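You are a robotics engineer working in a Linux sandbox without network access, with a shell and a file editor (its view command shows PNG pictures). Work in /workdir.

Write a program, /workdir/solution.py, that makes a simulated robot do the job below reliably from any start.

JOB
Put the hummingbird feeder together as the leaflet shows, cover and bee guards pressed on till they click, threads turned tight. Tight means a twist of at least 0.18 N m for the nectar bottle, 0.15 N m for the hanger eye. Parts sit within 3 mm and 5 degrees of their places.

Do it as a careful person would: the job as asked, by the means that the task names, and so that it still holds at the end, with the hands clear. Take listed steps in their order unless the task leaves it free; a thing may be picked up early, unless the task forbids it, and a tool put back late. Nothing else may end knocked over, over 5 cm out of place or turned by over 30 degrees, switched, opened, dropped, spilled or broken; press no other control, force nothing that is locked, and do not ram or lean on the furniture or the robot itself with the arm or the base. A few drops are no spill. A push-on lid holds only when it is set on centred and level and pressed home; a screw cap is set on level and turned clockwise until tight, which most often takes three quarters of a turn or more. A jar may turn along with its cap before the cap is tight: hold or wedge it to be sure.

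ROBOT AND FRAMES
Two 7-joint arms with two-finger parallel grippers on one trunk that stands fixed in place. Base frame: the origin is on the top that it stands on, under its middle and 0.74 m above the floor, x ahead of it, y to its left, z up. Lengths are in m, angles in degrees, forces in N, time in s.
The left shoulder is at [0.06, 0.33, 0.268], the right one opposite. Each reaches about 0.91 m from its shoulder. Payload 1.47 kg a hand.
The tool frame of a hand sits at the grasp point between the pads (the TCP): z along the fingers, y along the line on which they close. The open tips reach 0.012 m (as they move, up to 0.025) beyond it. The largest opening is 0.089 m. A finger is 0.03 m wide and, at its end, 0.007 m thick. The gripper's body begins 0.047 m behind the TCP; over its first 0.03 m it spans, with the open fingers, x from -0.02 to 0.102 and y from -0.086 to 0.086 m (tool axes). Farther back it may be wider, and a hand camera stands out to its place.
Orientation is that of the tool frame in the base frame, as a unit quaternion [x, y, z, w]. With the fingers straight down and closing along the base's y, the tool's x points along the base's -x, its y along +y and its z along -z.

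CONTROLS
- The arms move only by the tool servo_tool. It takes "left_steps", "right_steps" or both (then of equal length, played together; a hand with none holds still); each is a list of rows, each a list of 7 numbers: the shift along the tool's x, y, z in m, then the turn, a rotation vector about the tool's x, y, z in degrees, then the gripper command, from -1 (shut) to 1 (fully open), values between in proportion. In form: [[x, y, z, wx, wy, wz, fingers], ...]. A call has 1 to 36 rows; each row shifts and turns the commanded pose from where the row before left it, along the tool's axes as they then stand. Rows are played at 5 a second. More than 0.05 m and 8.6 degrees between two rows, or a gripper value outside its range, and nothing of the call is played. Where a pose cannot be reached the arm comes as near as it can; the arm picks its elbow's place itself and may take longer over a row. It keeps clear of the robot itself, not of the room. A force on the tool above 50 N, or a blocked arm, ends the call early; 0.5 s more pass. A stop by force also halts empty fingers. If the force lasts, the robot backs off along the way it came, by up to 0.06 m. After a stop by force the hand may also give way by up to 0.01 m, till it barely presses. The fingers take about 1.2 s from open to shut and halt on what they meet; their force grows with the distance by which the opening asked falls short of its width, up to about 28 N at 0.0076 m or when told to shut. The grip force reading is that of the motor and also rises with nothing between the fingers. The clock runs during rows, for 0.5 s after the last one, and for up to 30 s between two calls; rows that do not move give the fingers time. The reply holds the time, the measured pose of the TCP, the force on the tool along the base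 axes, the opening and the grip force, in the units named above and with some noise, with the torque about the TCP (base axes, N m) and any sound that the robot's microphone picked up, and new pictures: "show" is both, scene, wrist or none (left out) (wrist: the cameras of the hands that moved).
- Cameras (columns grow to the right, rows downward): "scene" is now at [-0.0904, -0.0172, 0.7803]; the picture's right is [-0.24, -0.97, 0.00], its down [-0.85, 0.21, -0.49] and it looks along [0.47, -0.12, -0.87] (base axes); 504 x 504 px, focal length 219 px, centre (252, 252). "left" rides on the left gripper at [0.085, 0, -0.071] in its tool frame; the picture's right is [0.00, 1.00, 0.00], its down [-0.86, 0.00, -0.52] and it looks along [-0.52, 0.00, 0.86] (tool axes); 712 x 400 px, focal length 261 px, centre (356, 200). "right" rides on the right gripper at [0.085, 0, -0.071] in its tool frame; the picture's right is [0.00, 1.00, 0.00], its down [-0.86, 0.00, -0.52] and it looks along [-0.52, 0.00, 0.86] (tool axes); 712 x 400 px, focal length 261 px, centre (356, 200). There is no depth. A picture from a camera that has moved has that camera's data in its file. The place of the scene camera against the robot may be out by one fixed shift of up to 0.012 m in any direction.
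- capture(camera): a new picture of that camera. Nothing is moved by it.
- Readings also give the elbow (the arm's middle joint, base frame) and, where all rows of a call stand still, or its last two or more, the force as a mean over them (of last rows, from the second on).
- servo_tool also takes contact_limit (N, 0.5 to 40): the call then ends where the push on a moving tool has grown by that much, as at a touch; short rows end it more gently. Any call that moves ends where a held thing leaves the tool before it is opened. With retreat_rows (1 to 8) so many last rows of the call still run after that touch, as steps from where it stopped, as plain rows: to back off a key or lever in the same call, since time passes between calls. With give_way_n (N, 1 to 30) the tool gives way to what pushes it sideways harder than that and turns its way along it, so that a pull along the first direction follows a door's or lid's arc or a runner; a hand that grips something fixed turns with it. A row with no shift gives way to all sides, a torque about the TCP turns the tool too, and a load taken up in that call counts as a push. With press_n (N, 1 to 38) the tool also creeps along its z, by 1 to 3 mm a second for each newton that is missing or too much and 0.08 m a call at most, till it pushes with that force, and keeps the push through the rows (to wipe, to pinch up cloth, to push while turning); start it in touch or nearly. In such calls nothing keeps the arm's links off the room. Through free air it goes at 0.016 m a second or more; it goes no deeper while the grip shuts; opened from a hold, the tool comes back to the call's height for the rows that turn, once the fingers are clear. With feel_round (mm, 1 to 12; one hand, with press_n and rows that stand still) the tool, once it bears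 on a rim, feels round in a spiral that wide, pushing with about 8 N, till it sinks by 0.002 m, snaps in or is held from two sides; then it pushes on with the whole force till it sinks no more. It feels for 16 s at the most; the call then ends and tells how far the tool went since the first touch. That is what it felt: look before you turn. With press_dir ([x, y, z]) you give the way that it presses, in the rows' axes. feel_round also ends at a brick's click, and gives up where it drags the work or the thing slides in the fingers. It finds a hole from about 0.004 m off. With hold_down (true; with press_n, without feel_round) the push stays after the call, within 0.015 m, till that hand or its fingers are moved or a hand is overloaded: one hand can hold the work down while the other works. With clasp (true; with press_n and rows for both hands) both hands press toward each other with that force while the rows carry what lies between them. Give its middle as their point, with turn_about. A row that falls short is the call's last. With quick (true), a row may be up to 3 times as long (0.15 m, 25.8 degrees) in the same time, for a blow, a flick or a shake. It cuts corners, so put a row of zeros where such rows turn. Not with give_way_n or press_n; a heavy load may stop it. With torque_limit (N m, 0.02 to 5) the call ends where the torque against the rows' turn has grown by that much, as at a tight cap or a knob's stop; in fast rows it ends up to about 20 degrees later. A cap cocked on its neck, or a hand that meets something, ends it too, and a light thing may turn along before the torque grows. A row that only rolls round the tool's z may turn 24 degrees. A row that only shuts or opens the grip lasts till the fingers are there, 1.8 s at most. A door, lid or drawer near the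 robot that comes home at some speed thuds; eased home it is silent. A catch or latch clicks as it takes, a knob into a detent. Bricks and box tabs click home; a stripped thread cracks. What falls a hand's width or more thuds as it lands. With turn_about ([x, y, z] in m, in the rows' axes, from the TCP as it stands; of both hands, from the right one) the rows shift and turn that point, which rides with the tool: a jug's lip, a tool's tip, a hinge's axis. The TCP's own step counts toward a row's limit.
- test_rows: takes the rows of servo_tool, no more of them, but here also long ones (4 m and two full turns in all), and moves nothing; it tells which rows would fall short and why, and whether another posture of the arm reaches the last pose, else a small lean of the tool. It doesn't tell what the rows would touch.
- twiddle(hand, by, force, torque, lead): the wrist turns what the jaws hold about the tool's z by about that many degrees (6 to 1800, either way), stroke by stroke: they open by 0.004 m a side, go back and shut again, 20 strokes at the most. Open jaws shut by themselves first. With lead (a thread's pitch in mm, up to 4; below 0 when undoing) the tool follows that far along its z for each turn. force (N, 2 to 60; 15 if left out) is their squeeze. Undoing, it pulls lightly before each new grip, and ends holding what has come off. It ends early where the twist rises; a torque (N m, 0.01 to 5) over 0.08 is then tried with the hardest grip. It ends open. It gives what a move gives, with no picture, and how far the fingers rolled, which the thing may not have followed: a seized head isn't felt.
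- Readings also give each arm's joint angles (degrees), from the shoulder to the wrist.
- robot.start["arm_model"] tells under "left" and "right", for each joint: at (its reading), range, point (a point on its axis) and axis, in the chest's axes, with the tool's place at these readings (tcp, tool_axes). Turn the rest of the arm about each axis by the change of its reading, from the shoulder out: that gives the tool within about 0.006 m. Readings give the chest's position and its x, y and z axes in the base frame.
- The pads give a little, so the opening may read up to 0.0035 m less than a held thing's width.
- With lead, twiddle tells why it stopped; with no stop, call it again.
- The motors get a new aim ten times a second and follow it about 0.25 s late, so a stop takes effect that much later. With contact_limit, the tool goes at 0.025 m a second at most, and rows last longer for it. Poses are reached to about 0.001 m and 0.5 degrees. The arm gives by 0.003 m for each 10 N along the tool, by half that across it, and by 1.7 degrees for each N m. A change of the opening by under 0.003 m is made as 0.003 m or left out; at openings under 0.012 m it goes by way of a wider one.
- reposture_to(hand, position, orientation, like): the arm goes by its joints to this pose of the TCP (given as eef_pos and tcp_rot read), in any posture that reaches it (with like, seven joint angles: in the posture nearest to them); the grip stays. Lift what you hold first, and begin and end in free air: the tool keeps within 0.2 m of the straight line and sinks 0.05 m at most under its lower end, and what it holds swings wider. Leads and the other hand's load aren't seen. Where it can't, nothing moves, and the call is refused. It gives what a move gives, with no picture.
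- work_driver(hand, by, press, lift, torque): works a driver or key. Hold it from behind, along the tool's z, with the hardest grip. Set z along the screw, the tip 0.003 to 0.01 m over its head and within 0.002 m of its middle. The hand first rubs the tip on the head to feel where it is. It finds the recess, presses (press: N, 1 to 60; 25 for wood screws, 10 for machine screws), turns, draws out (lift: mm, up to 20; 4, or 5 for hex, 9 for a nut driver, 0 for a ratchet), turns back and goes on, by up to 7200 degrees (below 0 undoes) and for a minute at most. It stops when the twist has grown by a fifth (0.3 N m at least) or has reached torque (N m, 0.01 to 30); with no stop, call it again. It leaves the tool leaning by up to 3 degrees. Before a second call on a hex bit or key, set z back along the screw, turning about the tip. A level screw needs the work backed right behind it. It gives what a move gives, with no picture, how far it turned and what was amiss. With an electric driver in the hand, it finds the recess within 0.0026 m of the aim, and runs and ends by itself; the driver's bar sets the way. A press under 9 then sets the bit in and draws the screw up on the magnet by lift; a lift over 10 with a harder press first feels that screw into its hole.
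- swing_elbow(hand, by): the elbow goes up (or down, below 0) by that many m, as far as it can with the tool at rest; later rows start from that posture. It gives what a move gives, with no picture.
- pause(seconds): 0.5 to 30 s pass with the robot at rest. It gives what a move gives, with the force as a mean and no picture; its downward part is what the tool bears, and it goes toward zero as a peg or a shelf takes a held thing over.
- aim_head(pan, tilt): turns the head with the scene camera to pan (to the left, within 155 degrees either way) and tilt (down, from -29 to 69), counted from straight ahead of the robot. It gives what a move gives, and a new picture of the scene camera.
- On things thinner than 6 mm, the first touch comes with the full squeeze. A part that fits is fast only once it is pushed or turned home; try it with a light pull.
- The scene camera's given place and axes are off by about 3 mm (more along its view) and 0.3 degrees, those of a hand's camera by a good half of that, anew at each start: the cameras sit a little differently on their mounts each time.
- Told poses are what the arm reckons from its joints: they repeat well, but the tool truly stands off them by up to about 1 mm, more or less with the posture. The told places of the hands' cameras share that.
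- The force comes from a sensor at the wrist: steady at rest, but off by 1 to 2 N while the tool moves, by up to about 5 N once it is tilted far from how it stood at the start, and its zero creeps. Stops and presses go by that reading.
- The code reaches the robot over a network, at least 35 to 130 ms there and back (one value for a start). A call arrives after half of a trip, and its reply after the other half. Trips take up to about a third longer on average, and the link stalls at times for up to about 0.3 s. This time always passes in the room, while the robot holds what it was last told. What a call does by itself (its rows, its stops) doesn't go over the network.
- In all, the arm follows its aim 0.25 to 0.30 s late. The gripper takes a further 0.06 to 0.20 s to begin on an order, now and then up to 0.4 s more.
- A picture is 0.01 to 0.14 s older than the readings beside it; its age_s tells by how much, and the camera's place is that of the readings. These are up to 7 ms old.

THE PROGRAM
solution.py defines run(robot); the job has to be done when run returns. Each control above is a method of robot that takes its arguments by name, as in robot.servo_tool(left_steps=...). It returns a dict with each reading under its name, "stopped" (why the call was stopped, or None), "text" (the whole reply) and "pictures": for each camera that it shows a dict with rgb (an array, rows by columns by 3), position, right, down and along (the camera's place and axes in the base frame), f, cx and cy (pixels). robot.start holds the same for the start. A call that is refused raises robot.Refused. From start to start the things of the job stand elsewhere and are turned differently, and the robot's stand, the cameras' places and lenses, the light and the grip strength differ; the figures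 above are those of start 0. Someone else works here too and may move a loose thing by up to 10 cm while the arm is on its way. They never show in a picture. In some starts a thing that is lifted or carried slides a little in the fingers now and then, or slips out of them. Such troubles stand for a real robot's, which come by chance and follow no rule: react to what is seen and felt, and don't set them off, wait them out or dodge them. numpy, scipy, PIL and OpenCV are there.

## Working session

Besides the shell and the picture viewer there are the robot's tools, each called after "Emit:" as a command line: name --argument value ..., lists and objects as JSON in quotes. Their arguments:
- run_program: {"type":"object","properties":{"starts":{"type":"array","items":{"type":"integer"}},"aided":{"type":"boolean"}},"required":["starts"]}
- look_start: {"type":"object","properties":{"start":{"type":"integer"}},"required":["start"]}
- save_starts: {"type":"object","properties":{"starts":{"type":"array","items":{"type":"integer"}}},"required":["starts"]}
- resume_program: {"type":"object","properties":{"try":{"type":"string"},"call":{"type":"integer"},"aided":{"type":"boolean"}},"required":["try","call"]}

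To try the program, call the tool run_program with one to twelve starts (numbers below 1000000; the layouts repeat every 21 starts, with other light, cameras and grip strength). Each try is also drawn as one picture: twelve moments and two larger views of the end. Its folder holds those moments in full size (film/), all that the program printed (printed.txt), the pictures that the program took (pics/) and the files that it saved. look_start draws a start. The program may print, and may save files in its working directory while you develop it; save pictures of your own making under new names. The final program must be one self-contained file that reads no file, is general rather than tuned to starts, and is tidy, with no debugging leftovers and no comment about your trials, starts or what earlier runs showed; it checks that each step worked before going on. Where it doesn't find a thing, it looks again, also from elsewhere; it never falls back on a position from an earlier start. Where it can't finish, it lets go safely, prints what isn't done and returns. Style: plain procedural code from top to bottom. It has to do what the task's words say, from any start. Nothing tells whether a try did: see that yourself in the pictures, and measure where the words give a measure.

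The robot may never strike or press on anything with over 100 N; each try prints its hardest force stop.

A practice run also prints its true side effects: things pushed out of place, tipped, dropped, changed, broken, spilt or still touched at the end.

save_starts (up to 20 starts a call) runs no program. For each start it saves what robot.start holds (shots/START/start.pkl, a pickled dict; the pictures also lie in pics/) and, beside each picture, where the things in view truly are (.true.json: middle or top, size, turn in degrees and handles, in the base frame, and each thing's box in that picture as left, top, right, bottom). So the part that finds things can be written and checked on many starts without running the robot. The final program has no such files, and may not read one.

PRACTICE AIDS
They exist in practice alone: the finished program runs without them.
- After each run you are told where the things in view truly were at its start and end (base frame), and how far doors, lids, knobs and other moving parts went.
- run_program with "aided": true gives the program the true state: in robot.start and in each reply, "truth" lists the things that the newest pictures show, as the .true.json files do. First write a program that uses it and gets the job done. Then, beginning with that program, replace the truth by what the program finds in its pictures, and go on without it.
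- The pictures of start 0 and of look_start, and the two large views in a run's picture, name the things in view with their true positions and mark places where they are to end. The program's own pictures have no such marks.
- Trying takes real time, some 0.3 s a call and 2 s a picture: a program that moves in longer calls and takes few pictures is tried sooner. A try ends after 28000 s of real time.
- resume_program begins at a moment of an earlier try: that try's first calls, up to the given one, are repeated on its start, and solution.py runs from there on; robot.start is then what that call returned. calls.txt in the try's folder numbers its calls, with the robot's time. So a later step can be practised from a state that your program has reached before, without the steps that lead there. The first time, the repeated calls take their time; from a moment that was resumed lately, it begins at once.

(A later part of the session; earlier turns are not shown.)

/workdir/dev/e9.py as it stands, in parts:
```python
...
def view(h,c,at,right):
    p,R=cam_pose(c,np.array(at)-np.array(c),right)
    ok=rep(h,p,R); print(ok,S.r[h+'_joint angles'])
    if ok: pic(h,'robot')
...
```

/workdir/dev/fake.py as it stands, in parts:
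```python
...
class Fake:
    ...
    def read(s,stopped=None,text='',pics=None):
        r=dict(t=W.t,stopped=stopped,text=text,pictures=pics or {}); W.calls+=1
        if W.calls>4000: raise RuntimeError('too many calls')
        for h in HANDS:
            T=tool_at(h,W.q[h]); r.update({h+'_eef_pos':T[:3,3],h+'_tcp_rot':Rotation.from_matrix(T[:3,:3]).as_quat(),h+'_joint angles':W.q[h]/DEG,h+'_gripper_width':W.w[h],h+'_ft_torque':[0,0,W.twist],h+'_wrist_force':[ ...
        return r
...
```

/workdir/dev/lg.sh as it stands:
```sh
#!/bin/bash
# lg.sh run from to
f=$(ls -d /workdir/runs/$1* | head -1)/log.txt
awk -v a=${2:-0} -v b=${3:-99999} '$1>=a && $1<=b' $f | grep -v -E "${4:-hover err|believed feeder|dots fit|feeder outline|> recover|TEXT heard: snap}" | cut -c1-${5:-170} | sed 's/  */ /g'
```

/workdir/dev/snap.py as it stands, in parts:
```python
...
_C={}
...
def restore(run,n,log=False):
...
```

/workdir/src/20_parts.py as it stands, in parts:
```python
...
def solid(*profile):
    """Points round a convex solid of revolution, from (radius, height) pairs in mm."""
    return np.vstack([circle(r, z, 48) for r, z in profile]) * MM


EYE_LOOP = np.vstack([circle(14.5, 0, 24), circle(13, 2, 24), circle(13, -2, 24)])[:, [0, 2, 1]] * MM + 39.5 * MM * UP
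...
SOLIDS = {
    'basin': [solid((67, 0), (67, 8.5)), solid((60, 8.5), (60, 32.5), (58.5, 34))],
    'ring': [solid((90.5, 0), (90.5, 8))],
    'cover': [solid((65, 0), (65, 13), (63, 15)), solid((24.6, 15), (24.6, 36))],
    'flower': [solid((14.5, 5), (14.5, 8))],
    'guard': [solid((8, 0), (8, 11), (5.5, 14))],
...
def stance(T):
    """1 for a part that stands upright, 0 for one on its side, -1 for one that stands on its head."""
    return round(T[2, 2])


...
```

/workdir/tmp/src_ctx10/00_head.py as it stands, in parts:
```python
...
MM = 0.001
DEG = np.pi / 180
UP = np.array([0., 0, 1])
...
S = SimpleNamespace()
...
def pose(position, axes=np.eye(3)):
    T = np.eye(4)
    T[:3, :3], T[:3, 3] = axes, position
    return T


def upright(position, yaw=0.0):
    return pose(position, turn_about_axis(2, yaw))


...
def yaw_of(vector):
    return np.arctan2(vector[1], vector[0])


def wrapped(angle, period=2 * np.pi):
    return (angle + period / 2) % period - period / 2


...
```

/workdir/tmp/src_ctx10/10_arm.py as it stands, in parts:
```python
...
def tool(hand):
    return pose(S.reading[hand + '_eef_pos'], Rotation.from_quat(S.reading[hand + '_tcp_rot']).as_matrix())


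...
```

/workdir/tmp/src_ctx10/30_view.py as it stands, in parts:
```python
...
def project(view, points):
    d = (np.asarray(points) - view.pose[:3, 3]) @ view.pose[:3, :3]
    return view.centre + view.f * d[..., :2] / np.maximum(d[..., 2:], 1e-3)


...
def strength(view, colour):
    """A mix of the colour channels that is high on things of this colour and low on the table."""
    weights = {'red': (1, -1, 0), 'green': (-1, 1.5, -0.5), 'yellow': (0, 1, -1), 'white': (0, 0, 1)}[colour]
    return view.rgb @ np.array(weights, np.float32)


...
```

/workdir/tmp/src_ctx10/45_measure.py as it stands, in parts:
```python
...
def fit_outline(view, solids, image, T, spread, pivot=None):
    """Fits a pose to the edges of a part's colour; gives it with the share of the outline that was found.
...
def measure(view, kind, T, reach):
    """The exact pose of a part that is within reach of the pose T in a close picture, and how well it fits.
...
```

```bash
cd /workdir; cat dev/snap.py; cat src/45_measure.py; dev/lg.sh 044_start177 1080 1400 'believed feeder|dots fit|feeder outline|> recover|TEXT heard: snap|follow|touch|pressed|hover' | head -40
```

```text
exec(open('/workdir/dev/load.py').read())
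import copy, os
_C={}
def snaps(run):
    run=sorted(glob.glob('/workdir/runs/%s*'%run))[0] if not os.path.isdir(run) else run
    if run not in _C: a=pickle.load(open(run+'/snap.pkl','rb')); _C[run]=[x for x in a if x['n']>0]; _C[run,'sb']=[x for x in a if x['n']<0]
    return run,_C[run]
def png(run,n):
    run,s=snaps(run); return sorted(glob.glob(run+'/pics/*.png'),key=lambda f:int(os.path.basename(f).split('_')[0]))[-len(s):][n-1]
def restore(run,n,log=False):
    r,s=snaps(run); x=s[n-1]; up=getattr(S,'upright',None); blank()
    vars(S).update(copy.deepcopy(x['state'])); S.reading=x['reading']
    S.cells=level_grid(np.zeros(3),1.2,0.025).reshape(-1,3); S.cells=S.cells[inside_table(S.cells)>0.01]
    if len(S.seen)!=len(S.cells): S.seen=np.zeros(len(S.cells),bool)
    S.log=(lambda *a: print(*a)) if log else (lambda *a:None); S.check=lambda *a:None
    S.upright=up or {h:upright_postures(h) for h in HANDS}
    pic=dict(x['pic']); pic['rgb']=cv2.imread(png(run,n))[...,::-1].copy()
    v=read_view(x['cam'],pic); v.raw=pic['rgb']; v.truth=x['truth']
    return v
def at_setback(run,k):
    r,s=snaps(run); x=_C[r,'sb'][k]; blank(); vars(S).update(copy.deepcopy(x['state'])); S.reading=x['reading']; S.check=lambda *a:None; S.upright={h:upright_postures(h) for h in HANDS}
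# ---------------------------------------------------------------- measuring in close pictures

FINGER_EDGES = [((11, 45, 11.47), (-11, 45, 11.47), 12), ((-15.56, 45, 8), (-15.65, 45, -21), 14),
                ((15.77, 47.5, 10.87), (15.77, 51, 10.87), 5), ((15.77, 51.59, -3), (15.77, 51.54, 9), 8)]
PORT_TOP = 33 * MM

# An edge of a held part that the hand's camera sees well: its upper side (-1) or both its sides (0).
SLIDE_MARKS = {'cover': (SOLIDS['cover'][0], 0), 'guard': (SOLIDS['guard'][0], 0), 'bottle': (solid((26, 119)), -1),
               'moat': (solid((27, 2.3), (27, 14)), 0), 'eye': (solid((11, 2.5)), -1)}


def nudged(T, change, pivot=None):
    """A pose shifted and turned in its own axes, about its origin or about a point given in its frame."""
    R = Rotation.from_rotvec(change[3:6]).as_matrix()
    return T @ pose(change[:3] + (0 if pivot is None else pivot - R @ pivot), R)


def falling_edges(image, pixels, normals, reach):
    """For each pixel, where the image falls most steeply along its normal, and by how much it falls there."""
    along = np.arange(-reach - 1.5, reach + 1.6, 0.25)
    spots = pixels[:, None] + along[:, None] * normals[:, None]
    sideways = (normals[:, ::-1] * [1, -1])[:, None]
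    profile = sum(sample(image, spots + k * sideways) for k in (-0.8, 0, 0.8)) / 3
    slope = -ndimage.gaussian_filter1d(profile, 2.5, axis=1, order=1, mode='nearest')
    row, at = np.arange(len(pixels)), slope[:, 6:-6].argmax(axis=1) + 6
    before, peak, after = slope[row, at - 1], slope[row, at], slope[row, at + 1]
    offset = along[at] + np.clip(0.125 * (before - after) / np.minimum(before - 2 * peak + after, -1e-9), -0.25, 0.25)
    fall = (profile[row, at - 6] - profile[row, at + 6]) * (peak >= np.maximum(before, after))
    return pixels + offset[:, None] * normals, fall


def calibrate(hand, view):
    """Finds how the hand's camera sits on its mount from the edges of the wide open fingers."""
    points, tangents = [], []
    for side in (1, -1):
        for a, b, n in FINGER_EDGES:
            a, b = (np.array([a, b]) * [1, side, 1] * MM)[::side]
            points.append(np.linspace(a, b, n))
            tangents.append(np.tile(b - a, (n, 1)))
    points, tangents = np.vstack(points), np.vstack(tangents)

    def pixels(x, where=points):
        return project(SimpleNamespace(pose=nudged(CAMERA_MOUNT, x), f=view.f, centre=view.centre), where)

    x, spread = np.zeros(7), np.array([0.0017] * 3 + [0.002] * 3 + [0.3])
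    for reach in (10, 5, 3):
        run = pixels(x, points + 0.01 * tangents) - pixels(x)
        normals = run[:, ::-1] * [1, -1] / np.linalg.norm(run, axis=1)[:, None]
        found, fall = falling_edges(view.rgb.mean(axis=2), pixels(x), normals, reach)
        clear = fall > 0.1
        fit = least_squares(lambda y: np.r_[(((found - pixels(y)) * normals).sum(axis=1) + y[6]) * clear,
                                            0.15 * y / spread],
                            x, loss='cauchy', f_scale=0.3 if reach < 6 else 1.5, x_scale=spread)
        x = fit.x
    S.mountings[hand].append(np.r_[(clear & (np.abs(fit.fun[:-7]) < 0.4)).mean(), x])
    best = np.array(sorted(S.mountings[hand], key=lambda found: -found[0])[:7])
    S.mount[hand] = nudged(CAMERA_MOUNT, np.median(best[best[:, 0] > best[0, 0] - 0.1, 1:], axis=0))


def outline_points(view, solids, T):
    """Points on the outline of some solids, in their frame, and the outward normals in the picture."""
    points, normals = [], []
    for k, corners in enumerate(solids):
        pixels = project(view, carried(T, corners))
        hull = cv2.convexHull(pixels.astype(np.float32), returnPoints=False)[:, 0]
        a, b = hull, np.roll(hull, -1)
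        run = pixels[b] - pixels[a]
        length = np.linalg.norm(run, axis=1)
        total = np.r_[0, np.cumsum(length)]
        marks = np.arange(0, total[-1], max(1.5, total[-1] / 160))
        side = np.searchsorted(total, marks, 'right') - 1
        share = ((marks - total[side]) / length[side])[:, None]
        here = corners[a[side]] * (1 - share) + corners[b[side]] * share
        covered = grown(silhouette(view, solids[:k] + solids[k + 1:], T), 1)
        free = sample(covered, project(view, carried(T, here))[None], 1)[0] == 0
        points.append(here[free])
        normals.append(((run / length[:, None])[side, ::-1] * [1, -1])[free])
    return np.vstack(points), np.vstack(normals)


def fit_outline(view, solids, image, T, spread, pivot=None):
    """Fits a pose to the edges of a part's colour; gives it with the share of the outline that was found.

    The spread tells how far the pose may be out along and about each of its own axes."""
    spread, change, share = np.maximum(spread, 1e-7), np.zeros(6), 0
    pixel = np.linalg.norm(carried(T, solids[0].mean(axis=0)) - view.pose[:3, 3]) / view.f
    first = np.clip(max(spread[:3].max(), 0.04 * spread[3:].max()) / pixel, 3, 14)
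    for reach in (first, max(first / 2, 3), 2.5, 1.75):
        points, normals = outline_points(view, solids, nudged(T, change, pivot))
        if len(points) < 12:
            return T, 0
        found, fall = falling_edges(image if reach < 3 else np.minimum(image, 0.3),
                                    project(view, carried(nudged(T, change, pivot), points)), normals, reach)
        beyond = sample(image, (found + 2.5 * normals)[None])[0]
        clear = (fall > 0.05) & (beyond < 0.04 + 0.6 * fall)

        def misfit(x):
            gaps = ((found - project(view, carried(nudged(T, x, pivot), points))) * normals).sum(axis=1)
            return np.r_[(gaps - x[6]) * clear, 0.5 * x[:6] / spread, 3 * x[6]]

        fit = least_squares(misfit, np.r_[change, 0], loss='cauchy', f_scale=reach / 4, x_scale=np.r_[spread, 1])
        change, share = fit.x[:6], (clear & (np.abs(fit.fun[:-7]) < 1)).mean()
    return nudged(T, change, pivot), share


def find_dot(view, image, T, radius, reach):
    """The dark dot on a bright ground nearest the origin of T in its xy plane: its offset there, and its contrast."""
    step = radius / 8
    grid = level_grid(np.zeros(3), reach + 2.2 * radius, step)
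    patch = sample(image, project(view, carried(T, grid)))
    smooth = cv2.GaussianBlur(patch, (0, 0), 2.5)
    ground = np.min([np.roll(smooth, shift, (0, 1)) for shift in np.round(circle(13.5, 0, 12)[:, :2]).astype(int)], 0)
    depth = np.where(flat_distance(grid, 0) <= reach, ground - smooth, -9)
    at = np.unravel_index(depth.argmax(), depth.shape)
    if depth[at] <= 0:
        return np.zeros(3), 0
    offset, dark = grid[at], np.clip((ground[at] - patch) / depth[at] - 0.25, 0, 0.4)
    for _ in range(3):
        weights = dark * (flat_distance(grid, offset) < 1.5 * radius) + 1e-9
        offset = (grid * weights[..., None]).sum(axis=(0, 1)) / weights.sum()
    return offset, depth[at] / max(ground[at], 0.1)


def round_profile(view, image, T, radii, z):
    """An image along circles about a part's axis, by degrees, with the five fifths of the turn laid on each other."""
    pixels = project(view, carried(T, np.array([circle(radius, z, 360) for radius in radii])))
    values = sample(image, pixels).mean(axis=0)
    values -= ndimage.median_filter(values, 73, mode='wrap')
    return np.sort(values.reshape(5, 72), axis=0)[1:4].mean(axis=0)


def port_profile(view, T):
    """How much the picture shows dark dots at the tops of a cover's ports, by degrees over a fifth of the turn."""
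    spots, contrasts = np.vstack([circle(0.7 * MM, 0, 3), circle(3.2 * MM, 0, 8)])[:, None], []
    for radius in PORT_CIRCLE + np.array([-0.7, 0, 0.7]) * MM:
        red = sample(view.rgb[..., 0], project(view, carried(T, circle(radius, PORT_TOP, 360) + spots)))
        contrasts.append(1 - red[:3].mean(axis=0) / (red[3:].min(axis=0) + 0.01))
    return np.max(contrasts, axis=0).clip(0).reshape(5, 72).sum(axis=0)


def turned_to_peak(T, profile, width):
    peak = ndimage.gaussian_filter1d(profile, width, mode='wrap').argmax()
    return T @ upright([0, 0, 0], wrapped(peak * DEG, FIFTH))


def redness(view):
    return 1 - view.rgb[..., 1] / np.maximum(view.rgb[..., 0], 0.05)


def shows(view, kind, T):
    """The share of a part's outline, at this pose, that the picture fills with the part's colour."""
    area = silhouette(view, SOLIDS[kind], T)
    if kind == 'ring':
        area &= ~silhouette(view, RING_HOLE, T)
    least = {'red': 0.1, 'green': 0.04, 'yellow': 0.12, 'white': 0.6}[COLOUR[kind]]
    return (strength(view, COLOUR[kind])[area] > least).sum() / max(area.sum(), 1)


def fit_resting(view, image, kind, T, reach):
    """Fits the outline of a part that rests on the table."""
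    spread = [reach, reach, 0, 0, 0, 0] if stance(T) else [reach, 0, reach, 0, 0.2, 0]
    solids = SOLIDS[kind][:1] if kind == 'eye' and stance(T) else SOLIDS[kind]
    return fit_outline(view, solids, image, T, spread, HEIGHT[kind] / 2 * UP)


def measure_guard(view, image, T, reach):
    """A guard is on its head if it shows its bore, upright if it shows its dot, and else lies along its flutes."""
    def red(P, points):
        return sample(view.rgb[..., 0], project(view, carried(P, points)))

    def merit(P, share):
        facing = circle(1, 0, 36) @ P[:3, :3].T @ rays(view, project(view, P[:3, 3])) < -0.4
        wall = red(P, np.array([circle(0.0078, z, 36)[facing] for z in np.linspace(0.0015, 0.0095, 7)]))
        return share - 10 * np.median(wall.std(axis=0)) / (wall.mean() + 0.01)

    place, top = upright(middle_of('guard', T) * [1, 1, 0]), pose(HEIGHT['guard'] * UP)
    T, share = fit_resting(view, image, 'guard', place @ top @ np.diag([1., -1, -1, 1]), reach)
    if np.percentile(red(T, circle(0.003)[None]), 70) < 0.78 * np.percentile(red(T, circle(0.0063)[None]), 25):
        return T, share
    T, share = fit_resting(view, image, 'guard', place, reach)
    offset, contrast = find_dot(view, image, T @ top, 1.3 * MM, 2.5 * MM)
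    if contrast > 0.1 or share < 0.25:
        return T @ pose(offset), share
    fits = [fit_resting(view, image, 'guard', lying('guard', T[:3, 3], k * 20 * DEG), reach / 2) for k in range(18)]
    P, share = max(fits, key=lambda fit: merit(*fit))
    return P, share * (merit(P, share) > 0.6)


def measure(view, kind, T, reach):
    """The exact pose of a part that is within reach of the pose T in a close picture, and how well it fits.

    The x axis of a ring runs along a spoke, of a cover through a port, of a flower along a petal, and of an
    eye across its loop."""
    image = strength(view, COLOUR[kind])
    if kind == 'flower':
        offset, contrast = find_dot(view, image, T @ pose(8 * MM * UP), 5.1 * MM, reach)
        rim = sample(image, project(view, carried(T, offset + [circle(r, 8 * MM, 360) for r in (0.014, 0.015)])))
        return T @ upright(offset, np.angle(rim.sum(axis=0) @ np.exp(5j * DEG * np.arange(360))) / 5), contrast
    if kind == 'guard':
        return measure_guard(view, image, T, reach)
    T, share = fit_resting(view, image, kind, T, reach)
    if kind == 'ring':
        T = turned_to_peak(T, round_profile(view, image, T, (0.072, 0.075, 0.078), 5 * MM), 1.5)
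    if kind == 'cover':
        T = turned_to_peak(T, port_profile(view, T), 1)
    if kind == 'eye' and stance(T):
        loop = np.array([[np.cos(a), 0, np.sin(a)] for a in np.linspace(0, np.pi, 19)]) * 0.0123 + 0.0395 * UP
        turns = [T @ upright([0, 0, 0], turn * DEG) for turn in range(-90, 90, 5)]
        brass = np.minimum(image, 0.3)
        T = max(turns, key=lambda P: sample(brass, project(view, carried(P, loop[None]))).sum())
    return T, share


def measure_hanging(view, load):
    """How a ring or basin that is held by its rim hangs in the tool's frame, and how well that fits the picture."""
    solids, pads = [carried(load.gripped, s) for s in SOLIDS[load.kind]], (tip_reach(load.width) - 0.005) * UP
    image, spread = strength(view, COLOUR[load.kind]), [0.002, 0.001, 0.0004, 0.1, 0.08, 0.02]
    fits = [fit_outline(view, solids, image, nudged(view.tool, np.r_[0, 0, 0, sag * DEG, 0, 0], pads), spread, pads)
            for sag in (0, -6, 6, -12, 12, -18, 18)]
    T, share = max(fits, key=lambda fit: fit[1])
    return np.linalg.inv(view.tool) @ T @ load.gripped, share


def has_slid(view, load):
    """Whether the picture is clear that a part which is held from above has slid along the fingers."""
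    mark, facing = SLIDE_MARKS[load.kind]
    points, normals = outline_points(view, [mark], view.tool @ load.pose)
    used = (normals[:, 1] * facing if facing else np.abs(normals[:, 1])) > 0.5
    slides = np.arange(-12, 12.1, 0.5) * MM
    pixels = project(view, carried(view.tool, carried(load.pose, points[used]) + slides[:, None, None] * UP))
    image = strength(view, COLOUR[load.kind])
    fall = sample(image, pixels - 1.2 * normals[used]) - sample(image, pixels + 1.2 * normals[used])
    merit = np.sqrt(np.maximum(fall, 0)).mean(axis=1)
    S.log('slide', load.kind, slides[merit.argmax()] / MM, merit.max(), merit[np.abs(slides) < 2.6 * MM].max())  # dev
    return merit[np.abs(slides) < 2.6 * MM].max() < 0.8 * merit.max()


def port_pose(feeder, port, z):
    return feeder @ upright(PORT_CIRCLE * heading(port * FIFTH) + z * UP, port * FIFTH)


def port_dots(view, T):
    """Where the picture shows the dark dots on the ports or on their guards, by port, if the feeder is about at T."""
    dots = {}
    for port in range(5):
        round_it = project(view, carried(port_pose(T, port, 0.0575), circle(0.004)[None]))
        guarded = np.median(sample(strength(view, 'yellow'), round_it)) > 0.2
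        top = port_pose(T, port, 0.0598 if guarded else 0.0555)
        offset, contrast = find_dot(view, view.rgb[..., 0], top, (1.3 if guarded else 1.8) * MM, 3.5 * MM)
        if contrast > 0.15 and sample(view.clear, round_it, 0).mean() > 0.7:
            dots[port] = carried(top, offset)
    return dots


def read_ports(view, T, focus):
    """The feeder's pose from the dots on its ports and guards, or None if they are unclear."""
    flowers = sum(kind == 'flower' for kind, _ in S.mounted)
    profile = -round_profile(view, redness(view), T, (0.045, 0.046, 0.047), 0.0555 if flowers < 2 else 0.05)
    turns = [T @ upright([0, 0, 0], turn * DEG) for turn in range(-36, 36, 6)]
    for start in [T, turned_to_peak(T, profile, 1 if flowers < 2 else 5)] + turns:
        dots = port_dots(view, start)
        weights = np.array([[2 if port == focus else 1] for port in dots])

        def moved(x):
            return start @ upright([x[0], x[1], 0], x[2])

        def misfit(x):
            gaps = [(port_pose(moved(x), port, 0)[:2, 3] - dot[:2]) / MM for port, dot in dots.items()]
            return np.r_[(np.array(gaps) * weights).ravel(), x[:2] / MM / 8]

        if len(dots) > 1:
            fit = least_squares(misfit, np.zeros(3), loss='soft_l1', f_scale=0.5, x_scale=[MM, MM, DEG])
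            gaps = np.linalg.norm(fit.fun[:-2].reshape(-1, 2) / weights, axis=1)
            S.log('dots fit', fit.x / [MM, MM, DEG], gaps)  # dev
            if (gaps < 0.8).sum() >= min(3, len(dots)) and np.linalg.norm(fit.x[:2]) < 2.5 * MM:
                return moved(fit.x)
    return None


def measure_feeder(view, T, kind, port):
    """The feeder's exact pose, taken from the features that matter for mounting this kind of part, or None."""
    mounted = [name for name, _ in S.mounted]
    if 'bottle' in mounted:
        stud = solid((4, 177 if 'moat' in mounted else 173), (4, 188.5), (3.5, 189))
        image = view.rgb @ np.float32([1, 0, -1] if 'moat' in mounted else [0, 1, -1])
        T, share = fit_outline(view, [stud], image, T, [0.006, 0.006, 0, 0, 0, 0])
        S.log('stud share', share)  # dev
        return T if share > 0.4 else None
    solids = ([solid((65, 22.5), (65, 35.5), (63, 37.5))] if 'cover' in mounted else
              [solid((60.5, 20), (60, 32.5), (58.5, 34))] if 'ring' in mounted else SOLIDS['basin'])
    T, share = fit_outline(view, solids, strength(view, 'red'), T, [0.006, 0.006, 0, 0, 0, 0])
    S.log('feeder outline', T[:2, 3] / MM, share)  # dev
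    if share < 0.25:
        return None
    if kind == 'cover' and 'cover' not in mounted:
        return turned_to_peak(T, round_profile(view, strength(view, 'green'), T, (0.072, 0.075, 0.078), 0.013), 1.5)
    return read_ports(view, T, port) if 'cover' in mounted and kind != 'bottle' else T


1082.9 c723 p78 SETBACK the eye does not go on
1084.1 c724 p78 END cpu 57.0
```

```bash
cd /workdir/dev; cat > /tmp/a.py <<'E'
exec(open('snap.py').read())
v=restore('044_start177',77,log=True)
print([(t.get('name'),np.round(np.array(t.get('middle',[0,0,0]))*1000,1),t.get('size'),t.get('turn')) for t in v.truth if 'eye' in t.get('name','')] )
print([t for t in v.truth if 'eye' in str(t)])
for t in S.things: print(t.kind,t.pose[:3,3]/MM,t.trust)
print([(s.kind,s.pose[:3,3]/MM,stance(s.pose)) for s in v.sightings])
c=project(v,np.array([0.324,0.025,0.027])).astype(int).ravel()
im=v.raw[max(c[1]-60,0):c[1]+60,c[0]-80:c[0]+80]
v2=restore('044_start177',78)
im2=v2.raw[120:400,206:506]
cv2.imwrite('/workdir/tmp/a.png',np.hstack([cv2.resize(im,(640,480),interpolation=cv2.INTER_CUBIC),cv2.resize(im2,(514,480),interpolation=cv2.INTER_CUBIC)])[...,::-1])
E
python /tmp/a.py
```

```text
[('hanger eye', array([0, 0, 0]), [0.031, 0.022, 0.054], None)]
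[{'name': 'hanger eye', 'centre': [0.324, 0.025, 0.027], 'size': [0.031, 0.022, 0.054], 'yaw': -142.0, 'tilt': 0, 'foot_top_z': [0.0, 0.054]}]
basin [412.04 195.31   0.  ] 9999
eye [325.  25.   0.] 2000Traceback (most recent call last):
  File "/tmp/a.py", line 6, in <module>
    print([(s.kind,s.pose[:3,3]/MM,stance(s.pose)) for s in v.sightings])
                                                            ^^^^^^^^^^^
AttributeError: 'types.SimpleNamespace' object has no attribute 'sightings'
```

View /workdir/tmp/a.png

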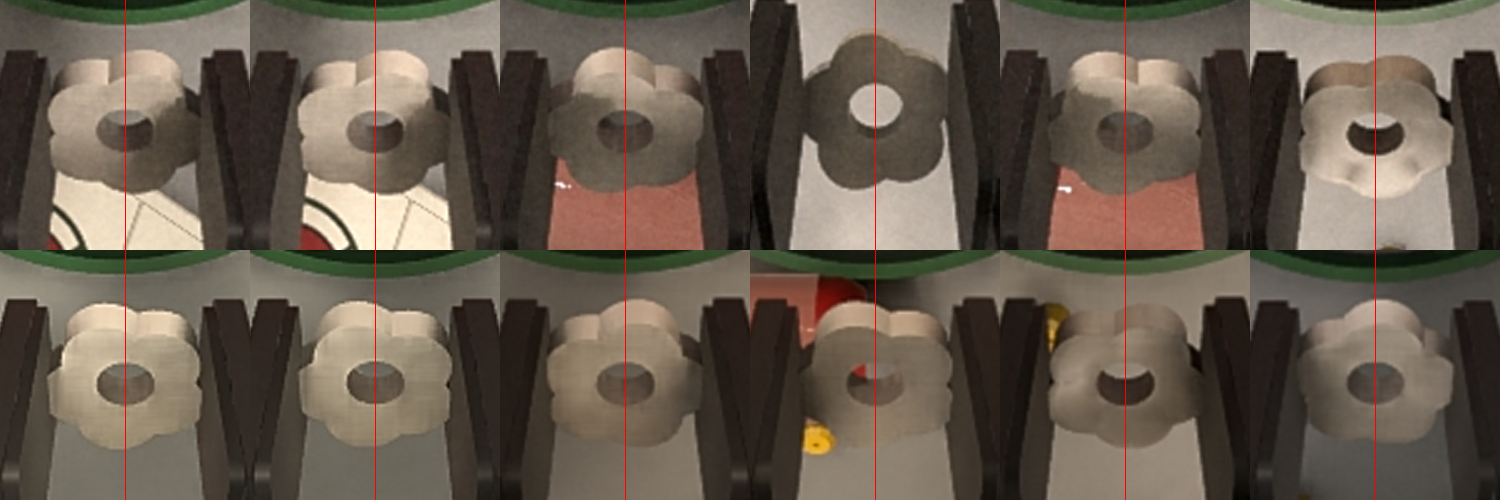

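```bash
cd /workdir/dev; cat > /tmp/a.py <<'E'
exec(open('snap.py').read())
v=restore('044_start177',77,log=True)
c=project(v,np.array([0.324,0.025,0.027])).astype(int).ravel()
T,sh=measure(v,'eye',S.things[1].pose,0.006); print(T[:3,3]/MM,sh,yaw_of(T[:3,0])/DEG)
im=v.raw[max(c[1]-60,0):c[1]+60,c[0]-80:c[0]+80]
st=strength(v,'yellow')[max(c[1]-60,0):c[1]+60,c[0]-80:c[0]+80]
st=np.repeat((np.clip(st*2,0,1)*255).astype(np.uint8)[...,None],3,2)
v2=restore('044_start177',78)
im2=v2.raw[120:400,206:506]
cv2.imwrite('/workdir/tmp/a.png',np.hstack([cv2.resize(x,(533,400),interpolation=cv2.INTER_CUBIC) for x in (im,st)]+[cv2.resize(im2,(428,400),interpolation=cv2.INTER_CUBIC)])[...,::-1])
E
python /tmp/a.py
```

```text
[326.161  31.903  -0.   ] 0.34177215189873417 -80.99999999999962
```

View /workdir/tmp/a.png

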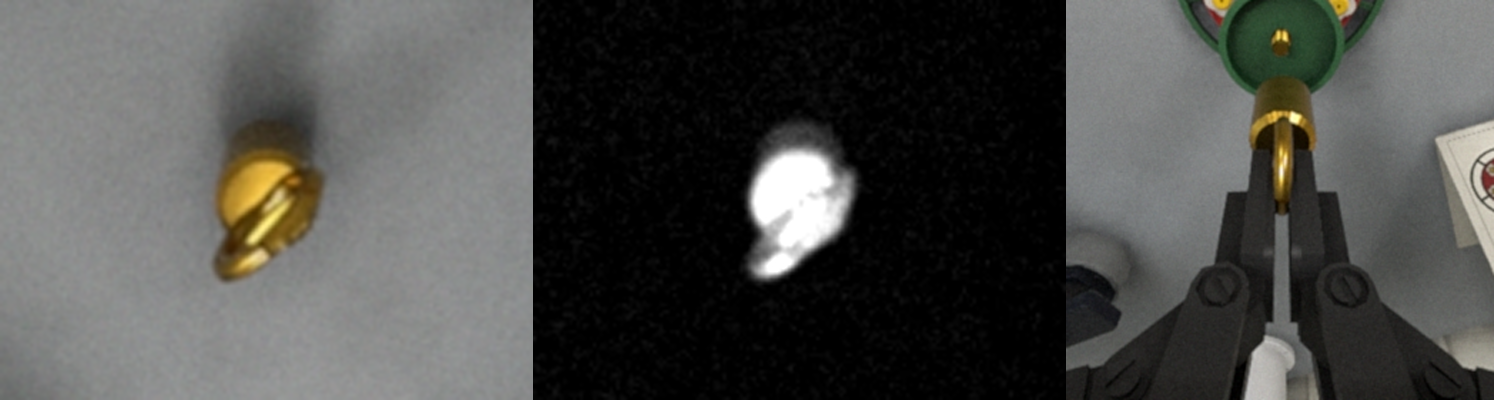

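```bash
cd /workdir/dev; cat ../src/20_parts.py; sed -n 1,122p ../src/30_view.py; cat > /tmp/b.py <<'E'
exec(open('snap.py').read())
import re
cases=[]
for run in sorted(glob.glob('/workdir/runs/0[2-4]*')):
    if int(os.path.basename(run)[:3])<27 or not os.path.exists(run+'/snap.pkl') or not os.path.exists(run+'/log.txt'): continue
    ns=[int(m.group(1)) for m in re.finditer(r' p(\d+) examine eye',open(run+'/log.txt').read())]
    for n in ns:
        try: v=restore(run,n)
        except Exception as e: continue
        tr=[t for t in (v.truth or []) if t['name']=='hanger eye' and t.get('tilt')==0]
        th=[t for t in S.things if t.kind=='eye']
        if not tr or not th or stance(th[0].pose)<=0: continue
        cases.append(dict(run=os.path.basename(run),n=n,T=th[0].pose,truth=tr[0]))
        T,sh=measure(v,'eye',th[0].pose,0.006)
        print(os.path.basename(run),n,np.round((T[:2,3]-tr[0]['centre'][:2])/MM,1),round(sh,2),round(wrapped(yaw_of(T[:3,0])/DEG-tr[0]['yaw'],180)), np.round((th[0].pose[:2,3]-tr[0]['centre'][:2])/MM))
    _C.clear()
pickle.dump(cases,open('/workdir/tmp/eyes.pkl','wb'))
E
timeout 550 python /tmp/b.py
```

```text
# ---------------------------------------------------------------- the parts

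def solid(*profile):
    """Points round a convex solid of revolution, from (radius, height) pairs in mm."""
    return np.vstack([circle(r, z, 48) for r, z in profile]) * MM


EYE_LOOP = np.vstack([circle(14.5, 0, 24), circle(13, 2, 24), circle(13, -2, 24)])[:, [0, 2, 1]] * MM + 39.5 * MM * UP
RING_HOLE = [solid((61, 6))]
ROUND_STUD = [solid((7, 135), (7, 155))]
SOLIDS = {
    'basin': [solid((67, 0), (67, 8.5)), solid((60, 8.5), (60, 32.5), (58.5, 34))],
    'ring': [solid((90.5, 0), (90.5, 8))],
    'cover': [solid((65, 0), (65, 13), (63, 15)), solid((24.6, 15), (24.6, 36))],
    'flower': [solid((14.5, 5), (14.5, 8))],
    'guard': [solid((8, 0), (8, 11), (5.5, 14))],
    'bottle': [solid((18.5, 0), (18.5, 27)), solid((18.5, 27), (26, 43), (26, 83), (26, 127), (19, 135))],
    'moat': [solid((27, 0), (27, 14))],
    'eye': [solid((11, 0), (11, 29.5)), EYE_LOOP],
}
ORDER = ['ring', 'cover'] + ['flower'] * 5 + ['guard'] * 5 + ['bottle', 'moat', 'eye']
COLOUR = {'basin': 'red', 'ring': 'green', 'cover': 'red', 'flower': 'white', 'guard': 'yellow', 'bottle': 'red',
          'moat': 'green', 'eye': 'yellow'}
RADIUS = {kind: np.linalg.norm(np.vstack(s)[:, :2], axis=1).max() for kind, s in SOLIDS.items()}
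HEIGHT = {kind: np.vstack(s)[:, 2].max() for kind, s in SOLIDS.items()}
LYING_HEIGHT = {'bottle': 26 * MM, 'eye': 11 * MM, 'guard': 8 * MM, 'flower': 14 * MM}
PORT_CIRCLE = 46 * MM
LEAFLET = np.array([0.21, 0.0965, 0.265])
LEAFLET_RIDGE = 0.056


def lying(kind, middle, direction):
    """The pose of a part on its side, with its axis toward the direction and its x axis level."""
    along = heading(direction)
    position = np.r_[middle[:2], LYING_HEIGHT[kind]] - along * HEIGHT[kind] / 2
    return pose(position, np.column_stack([np.cross(UP, along), UP, along]))


def resting(kind, spot, yaw, way_up):
    """The pose of a part on the table: upright (1), on its side (0) or on its head (-1)."""
    flip = pose(HEIGHT[kind] * UP, np.diag([1., -1, -1])) if way_up < 0 else np.eye(4)
    return upright(spot * [1, 1, 0], yaw) @ flip if way_up else lying(kind, spot, yaw)


def stance(T):
    """1 for a part that stands upright, 0 for one on its side, -1 for one that stands on its head."""
    return round(T[2, 2])


def middle_of(kind, T):
    return carried(T, HEIGHT[kind] / 2 * UP)


def leaflet_faces(T):
    """The faces of the leaflet's wedge as rows (nx, ny, nz, d), with n . p + d below zero inside."""
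    length, depth, height = LEAFLET
    faces = [(1, 0, 0, -length), (-1, 0, 0, -length), (0, 0, 1, -height), (0, 1, 0, -depth), (0, -1, 0, -depth),
             (0, -height, depth + LEAFLET_RIDGE, -height * depth), (0, height, depth - LEAFLET_RIDGE, -height * depth)]
    faces = np.array(faces) / np.linalg.norm(np.array(faces)[:, :3], axis=1)[:, None]
    return faces @ np.linalg.inv(T)


def inside_table(points):
    """How far points lie inside the table's nearest edge."""
    return (S.table[:, 2] - np.asarray(points)[..., :2] @ S.table[:, :2].T).min(axis=-1)


# ---------------------------------------------------------------- pictures

CAMERA_MOUNT = pose([0.085, 0, -0.071], np.array([[0, 1, 0], [-0.85627, 0, -0.51653], [-0.51653, 0, 0.85627]]).T)
MASK_STEP = 4


def project(view, points):
    d = (np.asarray(points) - view.pose[:3, 3]) @ view.pose[:3, :3]
    return view.centre + view.f * d[..., :2] / np.maximum(d[..., 2:], 1e-3)


def rays(view, pixels):
    """Unit vectors through pixels (column, row)."""
    d = (pixels - view.centre) / view.f @ view.pose[:3, :2].T + view.pose[:3, 2]
    return d / np.linalg.norm(d, axis=-1, keepdims=True)


def on_level(view, pixels, z):
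    """Where the rays through pixels come down to the height z."""
    d = rays(view, np.asarray(pixels, float))
    return view.pose[:3, 3] + d * (z - view.pose[2, 3]) / np.minimum(d[..., 2:], -1e-3)


def sample(image, pixels, outside=None):
    """An image's values at a two-dimensional array of pixels; beyond its border, outside or else the border's."""
    pixels = np.clip(pixels, -9, 9999).astype(np.float32)
    border = cv2.BORDER_REPLICATE if outside is None else cv2.BORDER_CONSTANT
    return cv2.remap(image.astype(np.float32, copy=False), pixels, None, cv2.INTER_LINEAR, borderMode=border,
                     borderValue=float(outside or 0))


def level_grid(middle, half, step):
    """A square of points round a middle, at its height; x grows with the row and y with the column."""
    ticks = np.arange(-half, half + step / 2, step)
    x, y = np.meshgrid(ticks, ticks, indexing='ij')
    return np.stack([x, y, 0 * x], -1) + middle


def hits_spheres(origin, directions, spheres):
    to = (spheres[:, :3] - origin).astype(np.float32)
    cone = np.sqrt(np.maximum((to ** 2).sum(axis=1) - spheres[:, 3] ** 2, 0)).astype(np.float32)
    return (directions.astype(np.float32) @ to.T > cone).any(axis=-1)


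def hits_faces(origins, directions, faces, margin=0.0):
    """Which rays pass through the convex body with these faces before they reach the table."""
    height = origins @ faces[:, :3].T + faces[:, 3] - margin
    rate = directions @ faces[:, :3].T
    at = -height / np.where(rate == 0, 1e-9, rate)
    enter = np.where(rate < 0, at, 0).max(axis=-1)
    leave = np.where(rate >= 0, at, 9).min(axis=-1)
    return enter < np.minimum(leave, origins[..., 2] / np.maximum(-directions[..., 2], 1e-3))


def silhouette(view, solids, T, shape=None, corner=(0, 0)):
    """The pixels that convex solids at the pose T cover, in the picture or in a window of it."""
    mask = np.zeros(shape or view.rgb.shape[:2], np.uint8)
    for points in solids:
        points = carried(T, points)
        points = points[(points - view.pose[:3, 3]) @ view.pose[:3, 2] > 0.015]
        if len(points) > 2:
            pixels = np.clip(project(view, points) - corner, -9999, 9999)
            cv2.fillConvexPoly(mask, cv2.convexHull(np.round(pixels * 8).astype(np.int32)), 1, shift=3)
    return mask.astype(bool)


def read_view(camera, picture):
    """A picture with its camera's pose, what the robot hides in it, and its colours relative to the table's."""
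    view = SimpleNamespace(camera=camera, f=picture['f'], centre=np.array([picture['cx'], picture['cy']]) - 0.5,
                           rgb=np.asarray(picture['rgb'], np.float32))
    spheres = [FIXED_SPHERES] + [standing_spheres(hand, joints(hand)) for hand in HANDS if hand != camera]
    if camera in HANDS:
        view.tool = tool(camera)
        view.pose = view.tool @ S.mount[camera]
        centres, radii, _ = arm_spheres(camera, joints(camera), finger_spheres(opening(camera)))
        spheres.append(np.column_stack([centres[0], radii]))
    else:
        view.pose = pose(picture['position'], np.array([picture['right'], picture['down'], picture['along']]).T)
    origin, spheres = view.pose[:3, 3], np.vstack(spheres)
    spheres[:, 3] += np.minimum(0.02 * np.linalg.norm(spheres[:, :3] - origin, axis=1), 0.012)
    spheres = spheres[np.linalg.norm(spheres[:, :3] - origin, axis=1) > spheres[:, 3] + 0.02]
    rows, columns = view.rgb.shape[:2]
    pixels = np.stack(np.meshgrid(np.arange(0, columns, MASK_STEP), np.arange(0, rows, MASK_STEP)), -1) + 1.5
    directions = rays(view, pixels)
    hidden = hits_spheres(origin, directions, spheres)
    if S.leaflet is not None:
        hidden |= hits_faces(origin, directions, leaflet_faces(S.leaflet), 0.012)
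    coarse = cv2.resize(view.rgb, hidden.shape[::-1], interpolation=cv2.INTER_AREA)
    greyish = (coarse.min(axis=2) > 40) & (coarse.max(axis=2) < 1.45 * coarse.min(axis=2))
    inside = inside_table(on_level(view, pixels, 0.01))
    tabletop = ~hidden & (inside > 0.003)
    greys = coarse[greyish & tabletop]
    if len(greys) > 30:
        S.table_colour[camera] = np.median(greys / greys.mean(axis=1)[:, None], axis=0) * np.median(greys)
    view.rgb = view.rgb / S.table_colour[camera].astype(np.float32)
    view.brightest = 255 / S.table_colour[camera][2]
    view.hidden, view.tabletop, view.inside = (image.repeat(MASK_STEP, 0).repeat(MASK_STEP, 1)
                                               for image in (hidden, tabletop, inside))
    return view


def strength(view, colour):
    """A mix of the colour channels that is high on things of this colour and low on the table."""
    weights = {'red': (1, -1, 0), 'green': (-1, 1.5, -0.5), 'yellow': (0, 1, -1), 'white': (0, 0, 1)}[colour]
    return view.rgb @ np.array(weights, np.float32)


def colour_mask(view, colour):
    red, green, blue = np.moveaxis(cv2.GaussianBlur(view.rgb, (0, 0), 0.6) + 0.08, 2, 0)
    if colour == 'red':
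        return (red > 1.25 * green) & (green < 1.25 * blue + 0.1 * (red - green))
    if colour == 'green':
        return (green > 1.07 * red) & (green > 1.05 * blue)
    if colour == 'yellow':
        return (green > 1.3 * blue) & (red > 0.98 * green) & (red < 2 * green)
    plain = (view.tabletop & (np.abs(red - green) + np.abs(green - blue) < 0.1 * green)).astype(np.float32)
    size = (int(view.f * 0.07 / view.pose[2, 3]) | 1,) * 2
    ground = cv2.blur(blue * plain, size) / (cv2.blur(plain, size) + 1e-4)
    least = np.clip((ground + 0.08 + view.brightest) / 2, 1.08 * ground, 1.17 * ground)
    return (blue > least) & (blue > 0.8) & (red < 1.2 * blue) & (ground > 0)


027_start121 71 [-0.6  1. ] 0.69 6 [-0. -0.]
027_start121 72 [-0.1  1.2] 0.84 1 [-1.  1.]
027_start122 78 [-0.4 -0.3] 0.82 2 [1. 2.]
027_start123 63 [ 0.5 -1.2] 0.83 4 [ 5. -0.]
027_start124 81 [ 0.7 -0.8] 0.87 6 [-0.  1.]
027_start125 65 [ 0.1 -0.6] 0.86 1 [-1. -1.]
027_start126 72 [-0.1 -1.2] 0.82 -3 [-2.  1.]
027_start128 67 [-0.3  0.9] 0.85 0 [-0. -0.]
027_start130 63 [1.  0.6] 0.87 -5 [-0.  1.]
027_start131 69 [-0.7 -2.5] 0.84 6 [-1. -1.]
032_start124 11 [-0.   0.8] 0.87 -3 [-1. -0.]
034_start132 74 [-1.3  0.6] 0.85 -1 [-1.  2.]
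034_start135 67 [0.9 0.3] 0.91 2 [ 2. -0.]
034_start136 71 [-0.2 -0.5] 0.74 2 [-0. -1.]
034_start137 61 [1.6 0.2] 0.86 3 [ 1. -1.]
034_start139 72 [-1. -0.] 0.85 0 [ 1. -1.]
034_start140 61 [ 0.1 -1.1] 0.87 1 [-0. -0.]
034_start141 63 [0.4 0.8] 0.86 3 [-0. -1.]
034_start142 79 [ 0.1 -1. ] 0.92 0 [-0. -1.]
035_start133 63 [ 1.1 -0.2] 0.87 6 [-1. -0.]
035_start133 67 [0.6 0.7] 0.79 -7 [1. 1.]
035_start133 68 [0.1 0.2] 0.86 -1 [1. 1.]
035_start133 71 [0.2 0.3] 0.87 -5 [2. 3.]
035_start134 101 [-0.7 -0.4] 0.88 1 [-1. -1.]
035_start143 65 [ 0.6 -1. ] 0.86 5 [2. 1.]
035_start144 65 [0.7 0.1] 0.83 -1 [-0.  4.]
035_start145 82 [1.1 0.3] 0.87 -2 [1. 1.]
035_start146 66 [-0.  -1.2] 0.83 3 [-3. -0.]
035_start147 67 [0.6 0.2] 0.84 -5 [-0.  3.]
035_start148 65 [0.6 0.5] 0.84 -1 [ 1. -2.]
035_start149 70 [ 0.8 -0.6] 0.78 1 [ 2. -2.]
035_start150 71 [-0.3  1.1] 0.85 4 [-2. -1.]
035_start151 68 [-0.1  0.9] 0.87 0 [-2.  1.]
035_start152 67 [ 1.1 -0.9] 0.87 0 [-0. -3.]
037_start158 61 [ 0.4 -0.1] 0.85 -2 [-1. -1.]
043_start165 63 [ 0.3 -1.1] 0.79 -4 [-2. -0.]
043_start167 64 [ 0.6 -1.3] 0.83 2 [-1. -0.]
043_start168 69 [-1.2  0.8] 0.81 0 [-1.  2.]
043_start168 72 [0.1 0.5] 0.8 0 [-0.  1.]
043_start169 61 [0.2 1.1] 0.85 -1 [-2.  1.]
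043_start171 80 [0.2 2.1] 0.85 2 [1. 1.]
043_start172 64 [0.1 0.7] 0.87 -5 [-1.  1.]
043_start173 67 [ 0.3 -0.4] 0.84 3 [-1. -1.]
043_start174 67 [-0.3 -0.1] 0.76 0 [ 2. -1.]
043_start175 65 [-0.6 -0.7] 0.82 -1 [-0. -0.]
043_start176 101 [-1.2 -0.3] 0.81 -1 [-1. -0.]
044_start177 77 [2.2 6.9] 0.34 61 [ 1. -0.]
044_start179 81 [ 0.6 -1.1] 0.89 -3 [-0. -0.]
044_start183 75 [0.  1.3] 0.87 0 [-0.  2.]
045_start178 69 [-1.1 -0.1] 0.84 -1 [-4.  5.]
046_start185 66 [ 1.1 -0.4] 0.86 4 [-2. -1.]
```

```bash
cd /workdir/dev; cat > /tmp/c.py <<'E'
exec(open('snap.py').read())
import time
cases=pickle.load(open('/workdir/tmp/eyes.pkl','rb'))
def m2(view,T,reach,eps,whole,gain=1):
    image=gain*strength(view,'yellow')/(view.rgb[...,1]+eps)
    if whole:
        fits=[fit_outline(view,SOLIDS['eye'],image,T@upright([0,0,0],turn*DEG),[reach,reach,0,0,0,0.2]) for turn in range(-90,90,30)]
        return max(fits,key=lambda f:f[1])
    return fit_outline(view,SOLIDS['eye'][:1],image,T,[reach,reach,0,0,0,0])
R=[]
for c in cases:
    v=restore(c['run'],c['n']); tr=c['truth']; row=[]
    for f in (lambda:measure(v,'eye',c['T'],0.006), lambda:m2(v,c['T'],0.006,0.1,False),lambda:m2(v,c['T'],0.006,0.1,True),lambda:m2(v,c['T'],0.006,0.3,True),lambda:m2(v,c['T'],0.006,0.1,True,0.6)):
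        t0=time.time(); T,sh=f()
        e=(T[:3,3]-np.r_[tr['centre'][:2],0])@v.tool[:3,:3]/MM
        row+= [e[0],e[1],sh,wrapped(yaw_of(T[:3,0])/DEG-tr['yaw'],180)]
    R.append(row); _C.clear()
R=np.array(R); np.set_printoptions(linewidth=200,precision=2,suppress=True)
print(np.median(R,axis=0)); print(R.std(axis=0)); print(np.abs(R).max(axis=0)); print(R.min(axis=0)); print(R[[c['run']=='044_start177' for c in cases]]); print(time.time()-t0)
E
timeout 570 python /tmp/c.py
```

```text
[ 0.92  0.04  0.85  0.    0.87  0.03  0.86 -0.    0.68  0.03  0.85  0.35  0.75  0.03  0.85  0.52  0.7   0.01  0.85  0.3 ]
[ 1.2   0.53  0.08  8.96  0.48  0.53  0.06 13.49  0.49  0.53  0.05  2.87  0.48  0.53  0.04  3.04  0.5   0.52  0.05  3.04]
[ 7.09  1.44  0.92 61.    2.26  1.45  0.92 46.    2.2   1.47  0.92  5.14  2.22  1.44  0.93  7.25  2.19  1.47  0.92  6.37]
[ -7.09  -1.44   0.34  -7.    -0.47  -1.45   0.68 -42.    -0.53  -1.47   0.73  -4.69  -0.47  -1.44   0.72  -5.16  -0.53  -1.47   0.67  -4.66]
[[-7.09 -1.44  0.34 61.    0.52 -0.78  0.7  46.    0.16 -0.88  0.82  3.12  0.17 -0.88  0.83  2.88 -0.13 -0.45  0.75 -0.28]]
0.19898009300231934
```

```bash
cd /workdir/dev; cat > /tmp/c.py <<'E'
exec(open('snap.py').read())
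import time
cases=pickle.load(open('/workdir/tmp/eyes.pkl','rb'))
def m2(view,T,reach,sol):
    image=strength(view,'yellow')/(view.rgb[...,1]+0.1)
    fits=[fit_outline(view,sol,image,T@upright([0,0,0],turn*DEG),[reach,reach,0,0,0,0.2]) for turn in range(-90,90,30)]
    return max(fits,key=lambda f:f[1])
V=[[solid((11,0),(11,29.5)),EYE_LOOP],[solid((11,0),(11,27),(9,29)),EYE_LOOP],[solid((11,0),(11,25.5),(9.5,27)),EYE_LOOP],[solid((11,0),(11,27),(9,29)),EYE_LOOP-0.001*UP]]
R=[]
for c in cases[::2]+cases[-5:-4]:
    v=restore(c['run'],c['n']); tr=c['truth']; row=[]
    for sol in V:
        T,sh=m2(v,c['T'],0.006,sol)
        e=(T[:3,3]-np.r_[tr['centre'][:2],0])@v.tool[:3,:3]/MM
        row+= [e[0],e[1],sh,wrapped(yaw_of(T[:3,0])/DEG-tr['yaw'],180)]
    R.append(row); _C.clear()
R=np.array(R); np.set_printoptions(linewidth=200,precision=2,suppress=True)
print(np.median(R,axis=0)); print(R.std(axis=0)); print(np.abs(R).max(axis=0)); print(R.min(axis=0))
E
timeout 570 python /tmp/c.py; cd /workdir; grep -h -A12 "put_on eye" runs/04[35]*/log.txt runs/035*/log.txt | grep -E "true-bel|hover|touch" | cut -c17-80 | head -60
```

```text
[ 0.52  0.03  0.85  0.62  0.26  0.03  0.91 -0.81  0.12  0.03  0.91 -0.64  0.2   0.03  0.89  0.11]
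[0.49 0.58 0.04 2.98 0.45 0.58 0.04 1.88 0.46 0.56 0.03 1.16 0.46 0.56 0.05 2.26]
[1.9  1.47 0.92 5.01 1.4  1.4  1.   4.26 1.34 1.24 0.97 3.92 1.41 1.41 0.99 4.87]
[-0.53 -1.47  0.76 -4.6  -1.03 -1.4   0.81 -4.26 -1.34 -1.24  0.85 -3.92 -1.05 -1.41  0.78 -3.21]
   true-believed load (tool axes) [-0.04,0.05,-0.3] tilt 0
   true-believed feeder [0.46,0.89] cover [0.46,0.89] -15.0
hover err [0.25,0.35]
   true-believed load (tool axes) [-1.7,-0.02,-0.61] tilt 0
   true-believed feeder [-0.47,-1.13] cover [-0.47,-1.13] -4.61
hover err [0.17,0.01]
   true-believed load (tool axes) [-1.6,0.8,12.3] tilt 0
   true-believed load (tool axes) [-0.98,0.1,-0.3] tilt 0
   true-believed feeder [-0.29,-0.56] cover [-0.29,-0.56] 2.39
hover err [-0.15,0.25]
   true-believed load (tool axes) [-0.9,-0.09,-0.7] tilt 0
   true-believed feeder [-0.08,-0.6] cover [-0.08,-0.6] -2.96
hover err [-0.05,-0.21]
   true-believed load (tool axes) [-1.71,-0.16,1.21] tilt 0
   true-believed feeder [0.24,-0.64] cover [0.24,-0.64] -19.3
hover err [-0.07,0.13]
touch at 189.0
hover err [-0.2,1.01]
   true-believed load (tool axes) [-0.97,0.49,-0.81] tilt 0
   true-believed feeder [0.36,0.13] cover [0.36,0.13] -2.1
hover err [-0.22,-0.22]
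   true-believed load (tool axes) [-0.89,-0.28,0.2] tilt 0
   true-believed feeder [-0.35,-0.69] cover [-0.35,-0.69] 29.8
hover err [-0.75,0.31]
   true-believed load (tool axes) [0.26,-0.23,-0.] tilt 0
   true-believed feeder [0.05,-0.33] cover [0.05,-0.33] -4.71
hover err [0.31,0.07]
   true-believed load (tool axes) [-0.49,0.6,-0.8] tilt 0
   true-believed feeder [0.24,-0.07] cover [0.24,-0.07] -3.07
hover err [0.29,0.]
    true-believed load (tool axes) [-1.37,-0.7,-0.39] tilt 1
    true-believed feeder [-0.5,-0.27] cover [-0.5,-0.27] -14.7
 hover err [0.08,-0.25]
   true-believed load (tool axes) [-0.93,-0.16,-0.8] tilt 0
   true-believed feeder [-0.81,-0.36] cover [-0.81,-0.36] -19.2
hover err [-0.09,-0.48]
   true-believed load (tool axes) [-4.1,0.3,12.2] tilt 0
   true-believed load (tool axes) [-0.63,0.01,-0.8] tilt 0
   true-believed load (tool axes) [-1.47,0.55,0.] tilt 0
   true-believed feeder [-0.03,0.66] cover [-0.03,0.66] -14.8
   true-believed load (tool axes) [-0.93,0.29,-0.4] tilt 0
    true-believed load (tool axes) [0.05,-0.36,-0.2] tilt 0
    true-believed feeder [-0.23,-0.8] cover [-0.23,-0.8] -22.4
 hover err [0.22,0.27]
   true-believed load (tool axes) [-1.35,-0.26,0.5] tilt 0
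   true-believed feeder [-0.6,-1.22] cover [-0.6,-1.22] -2.23
hover err [0.11,0.28]
   true-believed load (tool axes) [-1.02,0.04,-0.6] tilt 1
   true-believed feeder [-0.43,-0.65] cover [-0.43,-0.65] -0.35
hover err [0.06,0.08]
   true-believed load (tool axes) [-1.69,-0.97,0.11] tilt 0
   true-believed feeder [-1.94,0.53] cover [-1.94,0.53] -21.0
hover err [0.11,-0.17]
   true-believed load (tool axes) [-1.5,0.16,0.1] tilt 0
   true-believed feeder [-0.49,-0.57] cover [-0.49,-0.57] -8.19
hover err [0.32,-0.11]
   true-believed load (tool axes) [-1.25,-0.6,-0.7] tilt 0
   true-believed feeder [0.44,-0.23] cover [0.44,-0.23] 1.4
hover err [0.33,-0.16]
   true-believed load (tool axes) [-0.46,-0.08,0.1] tilt 0
```

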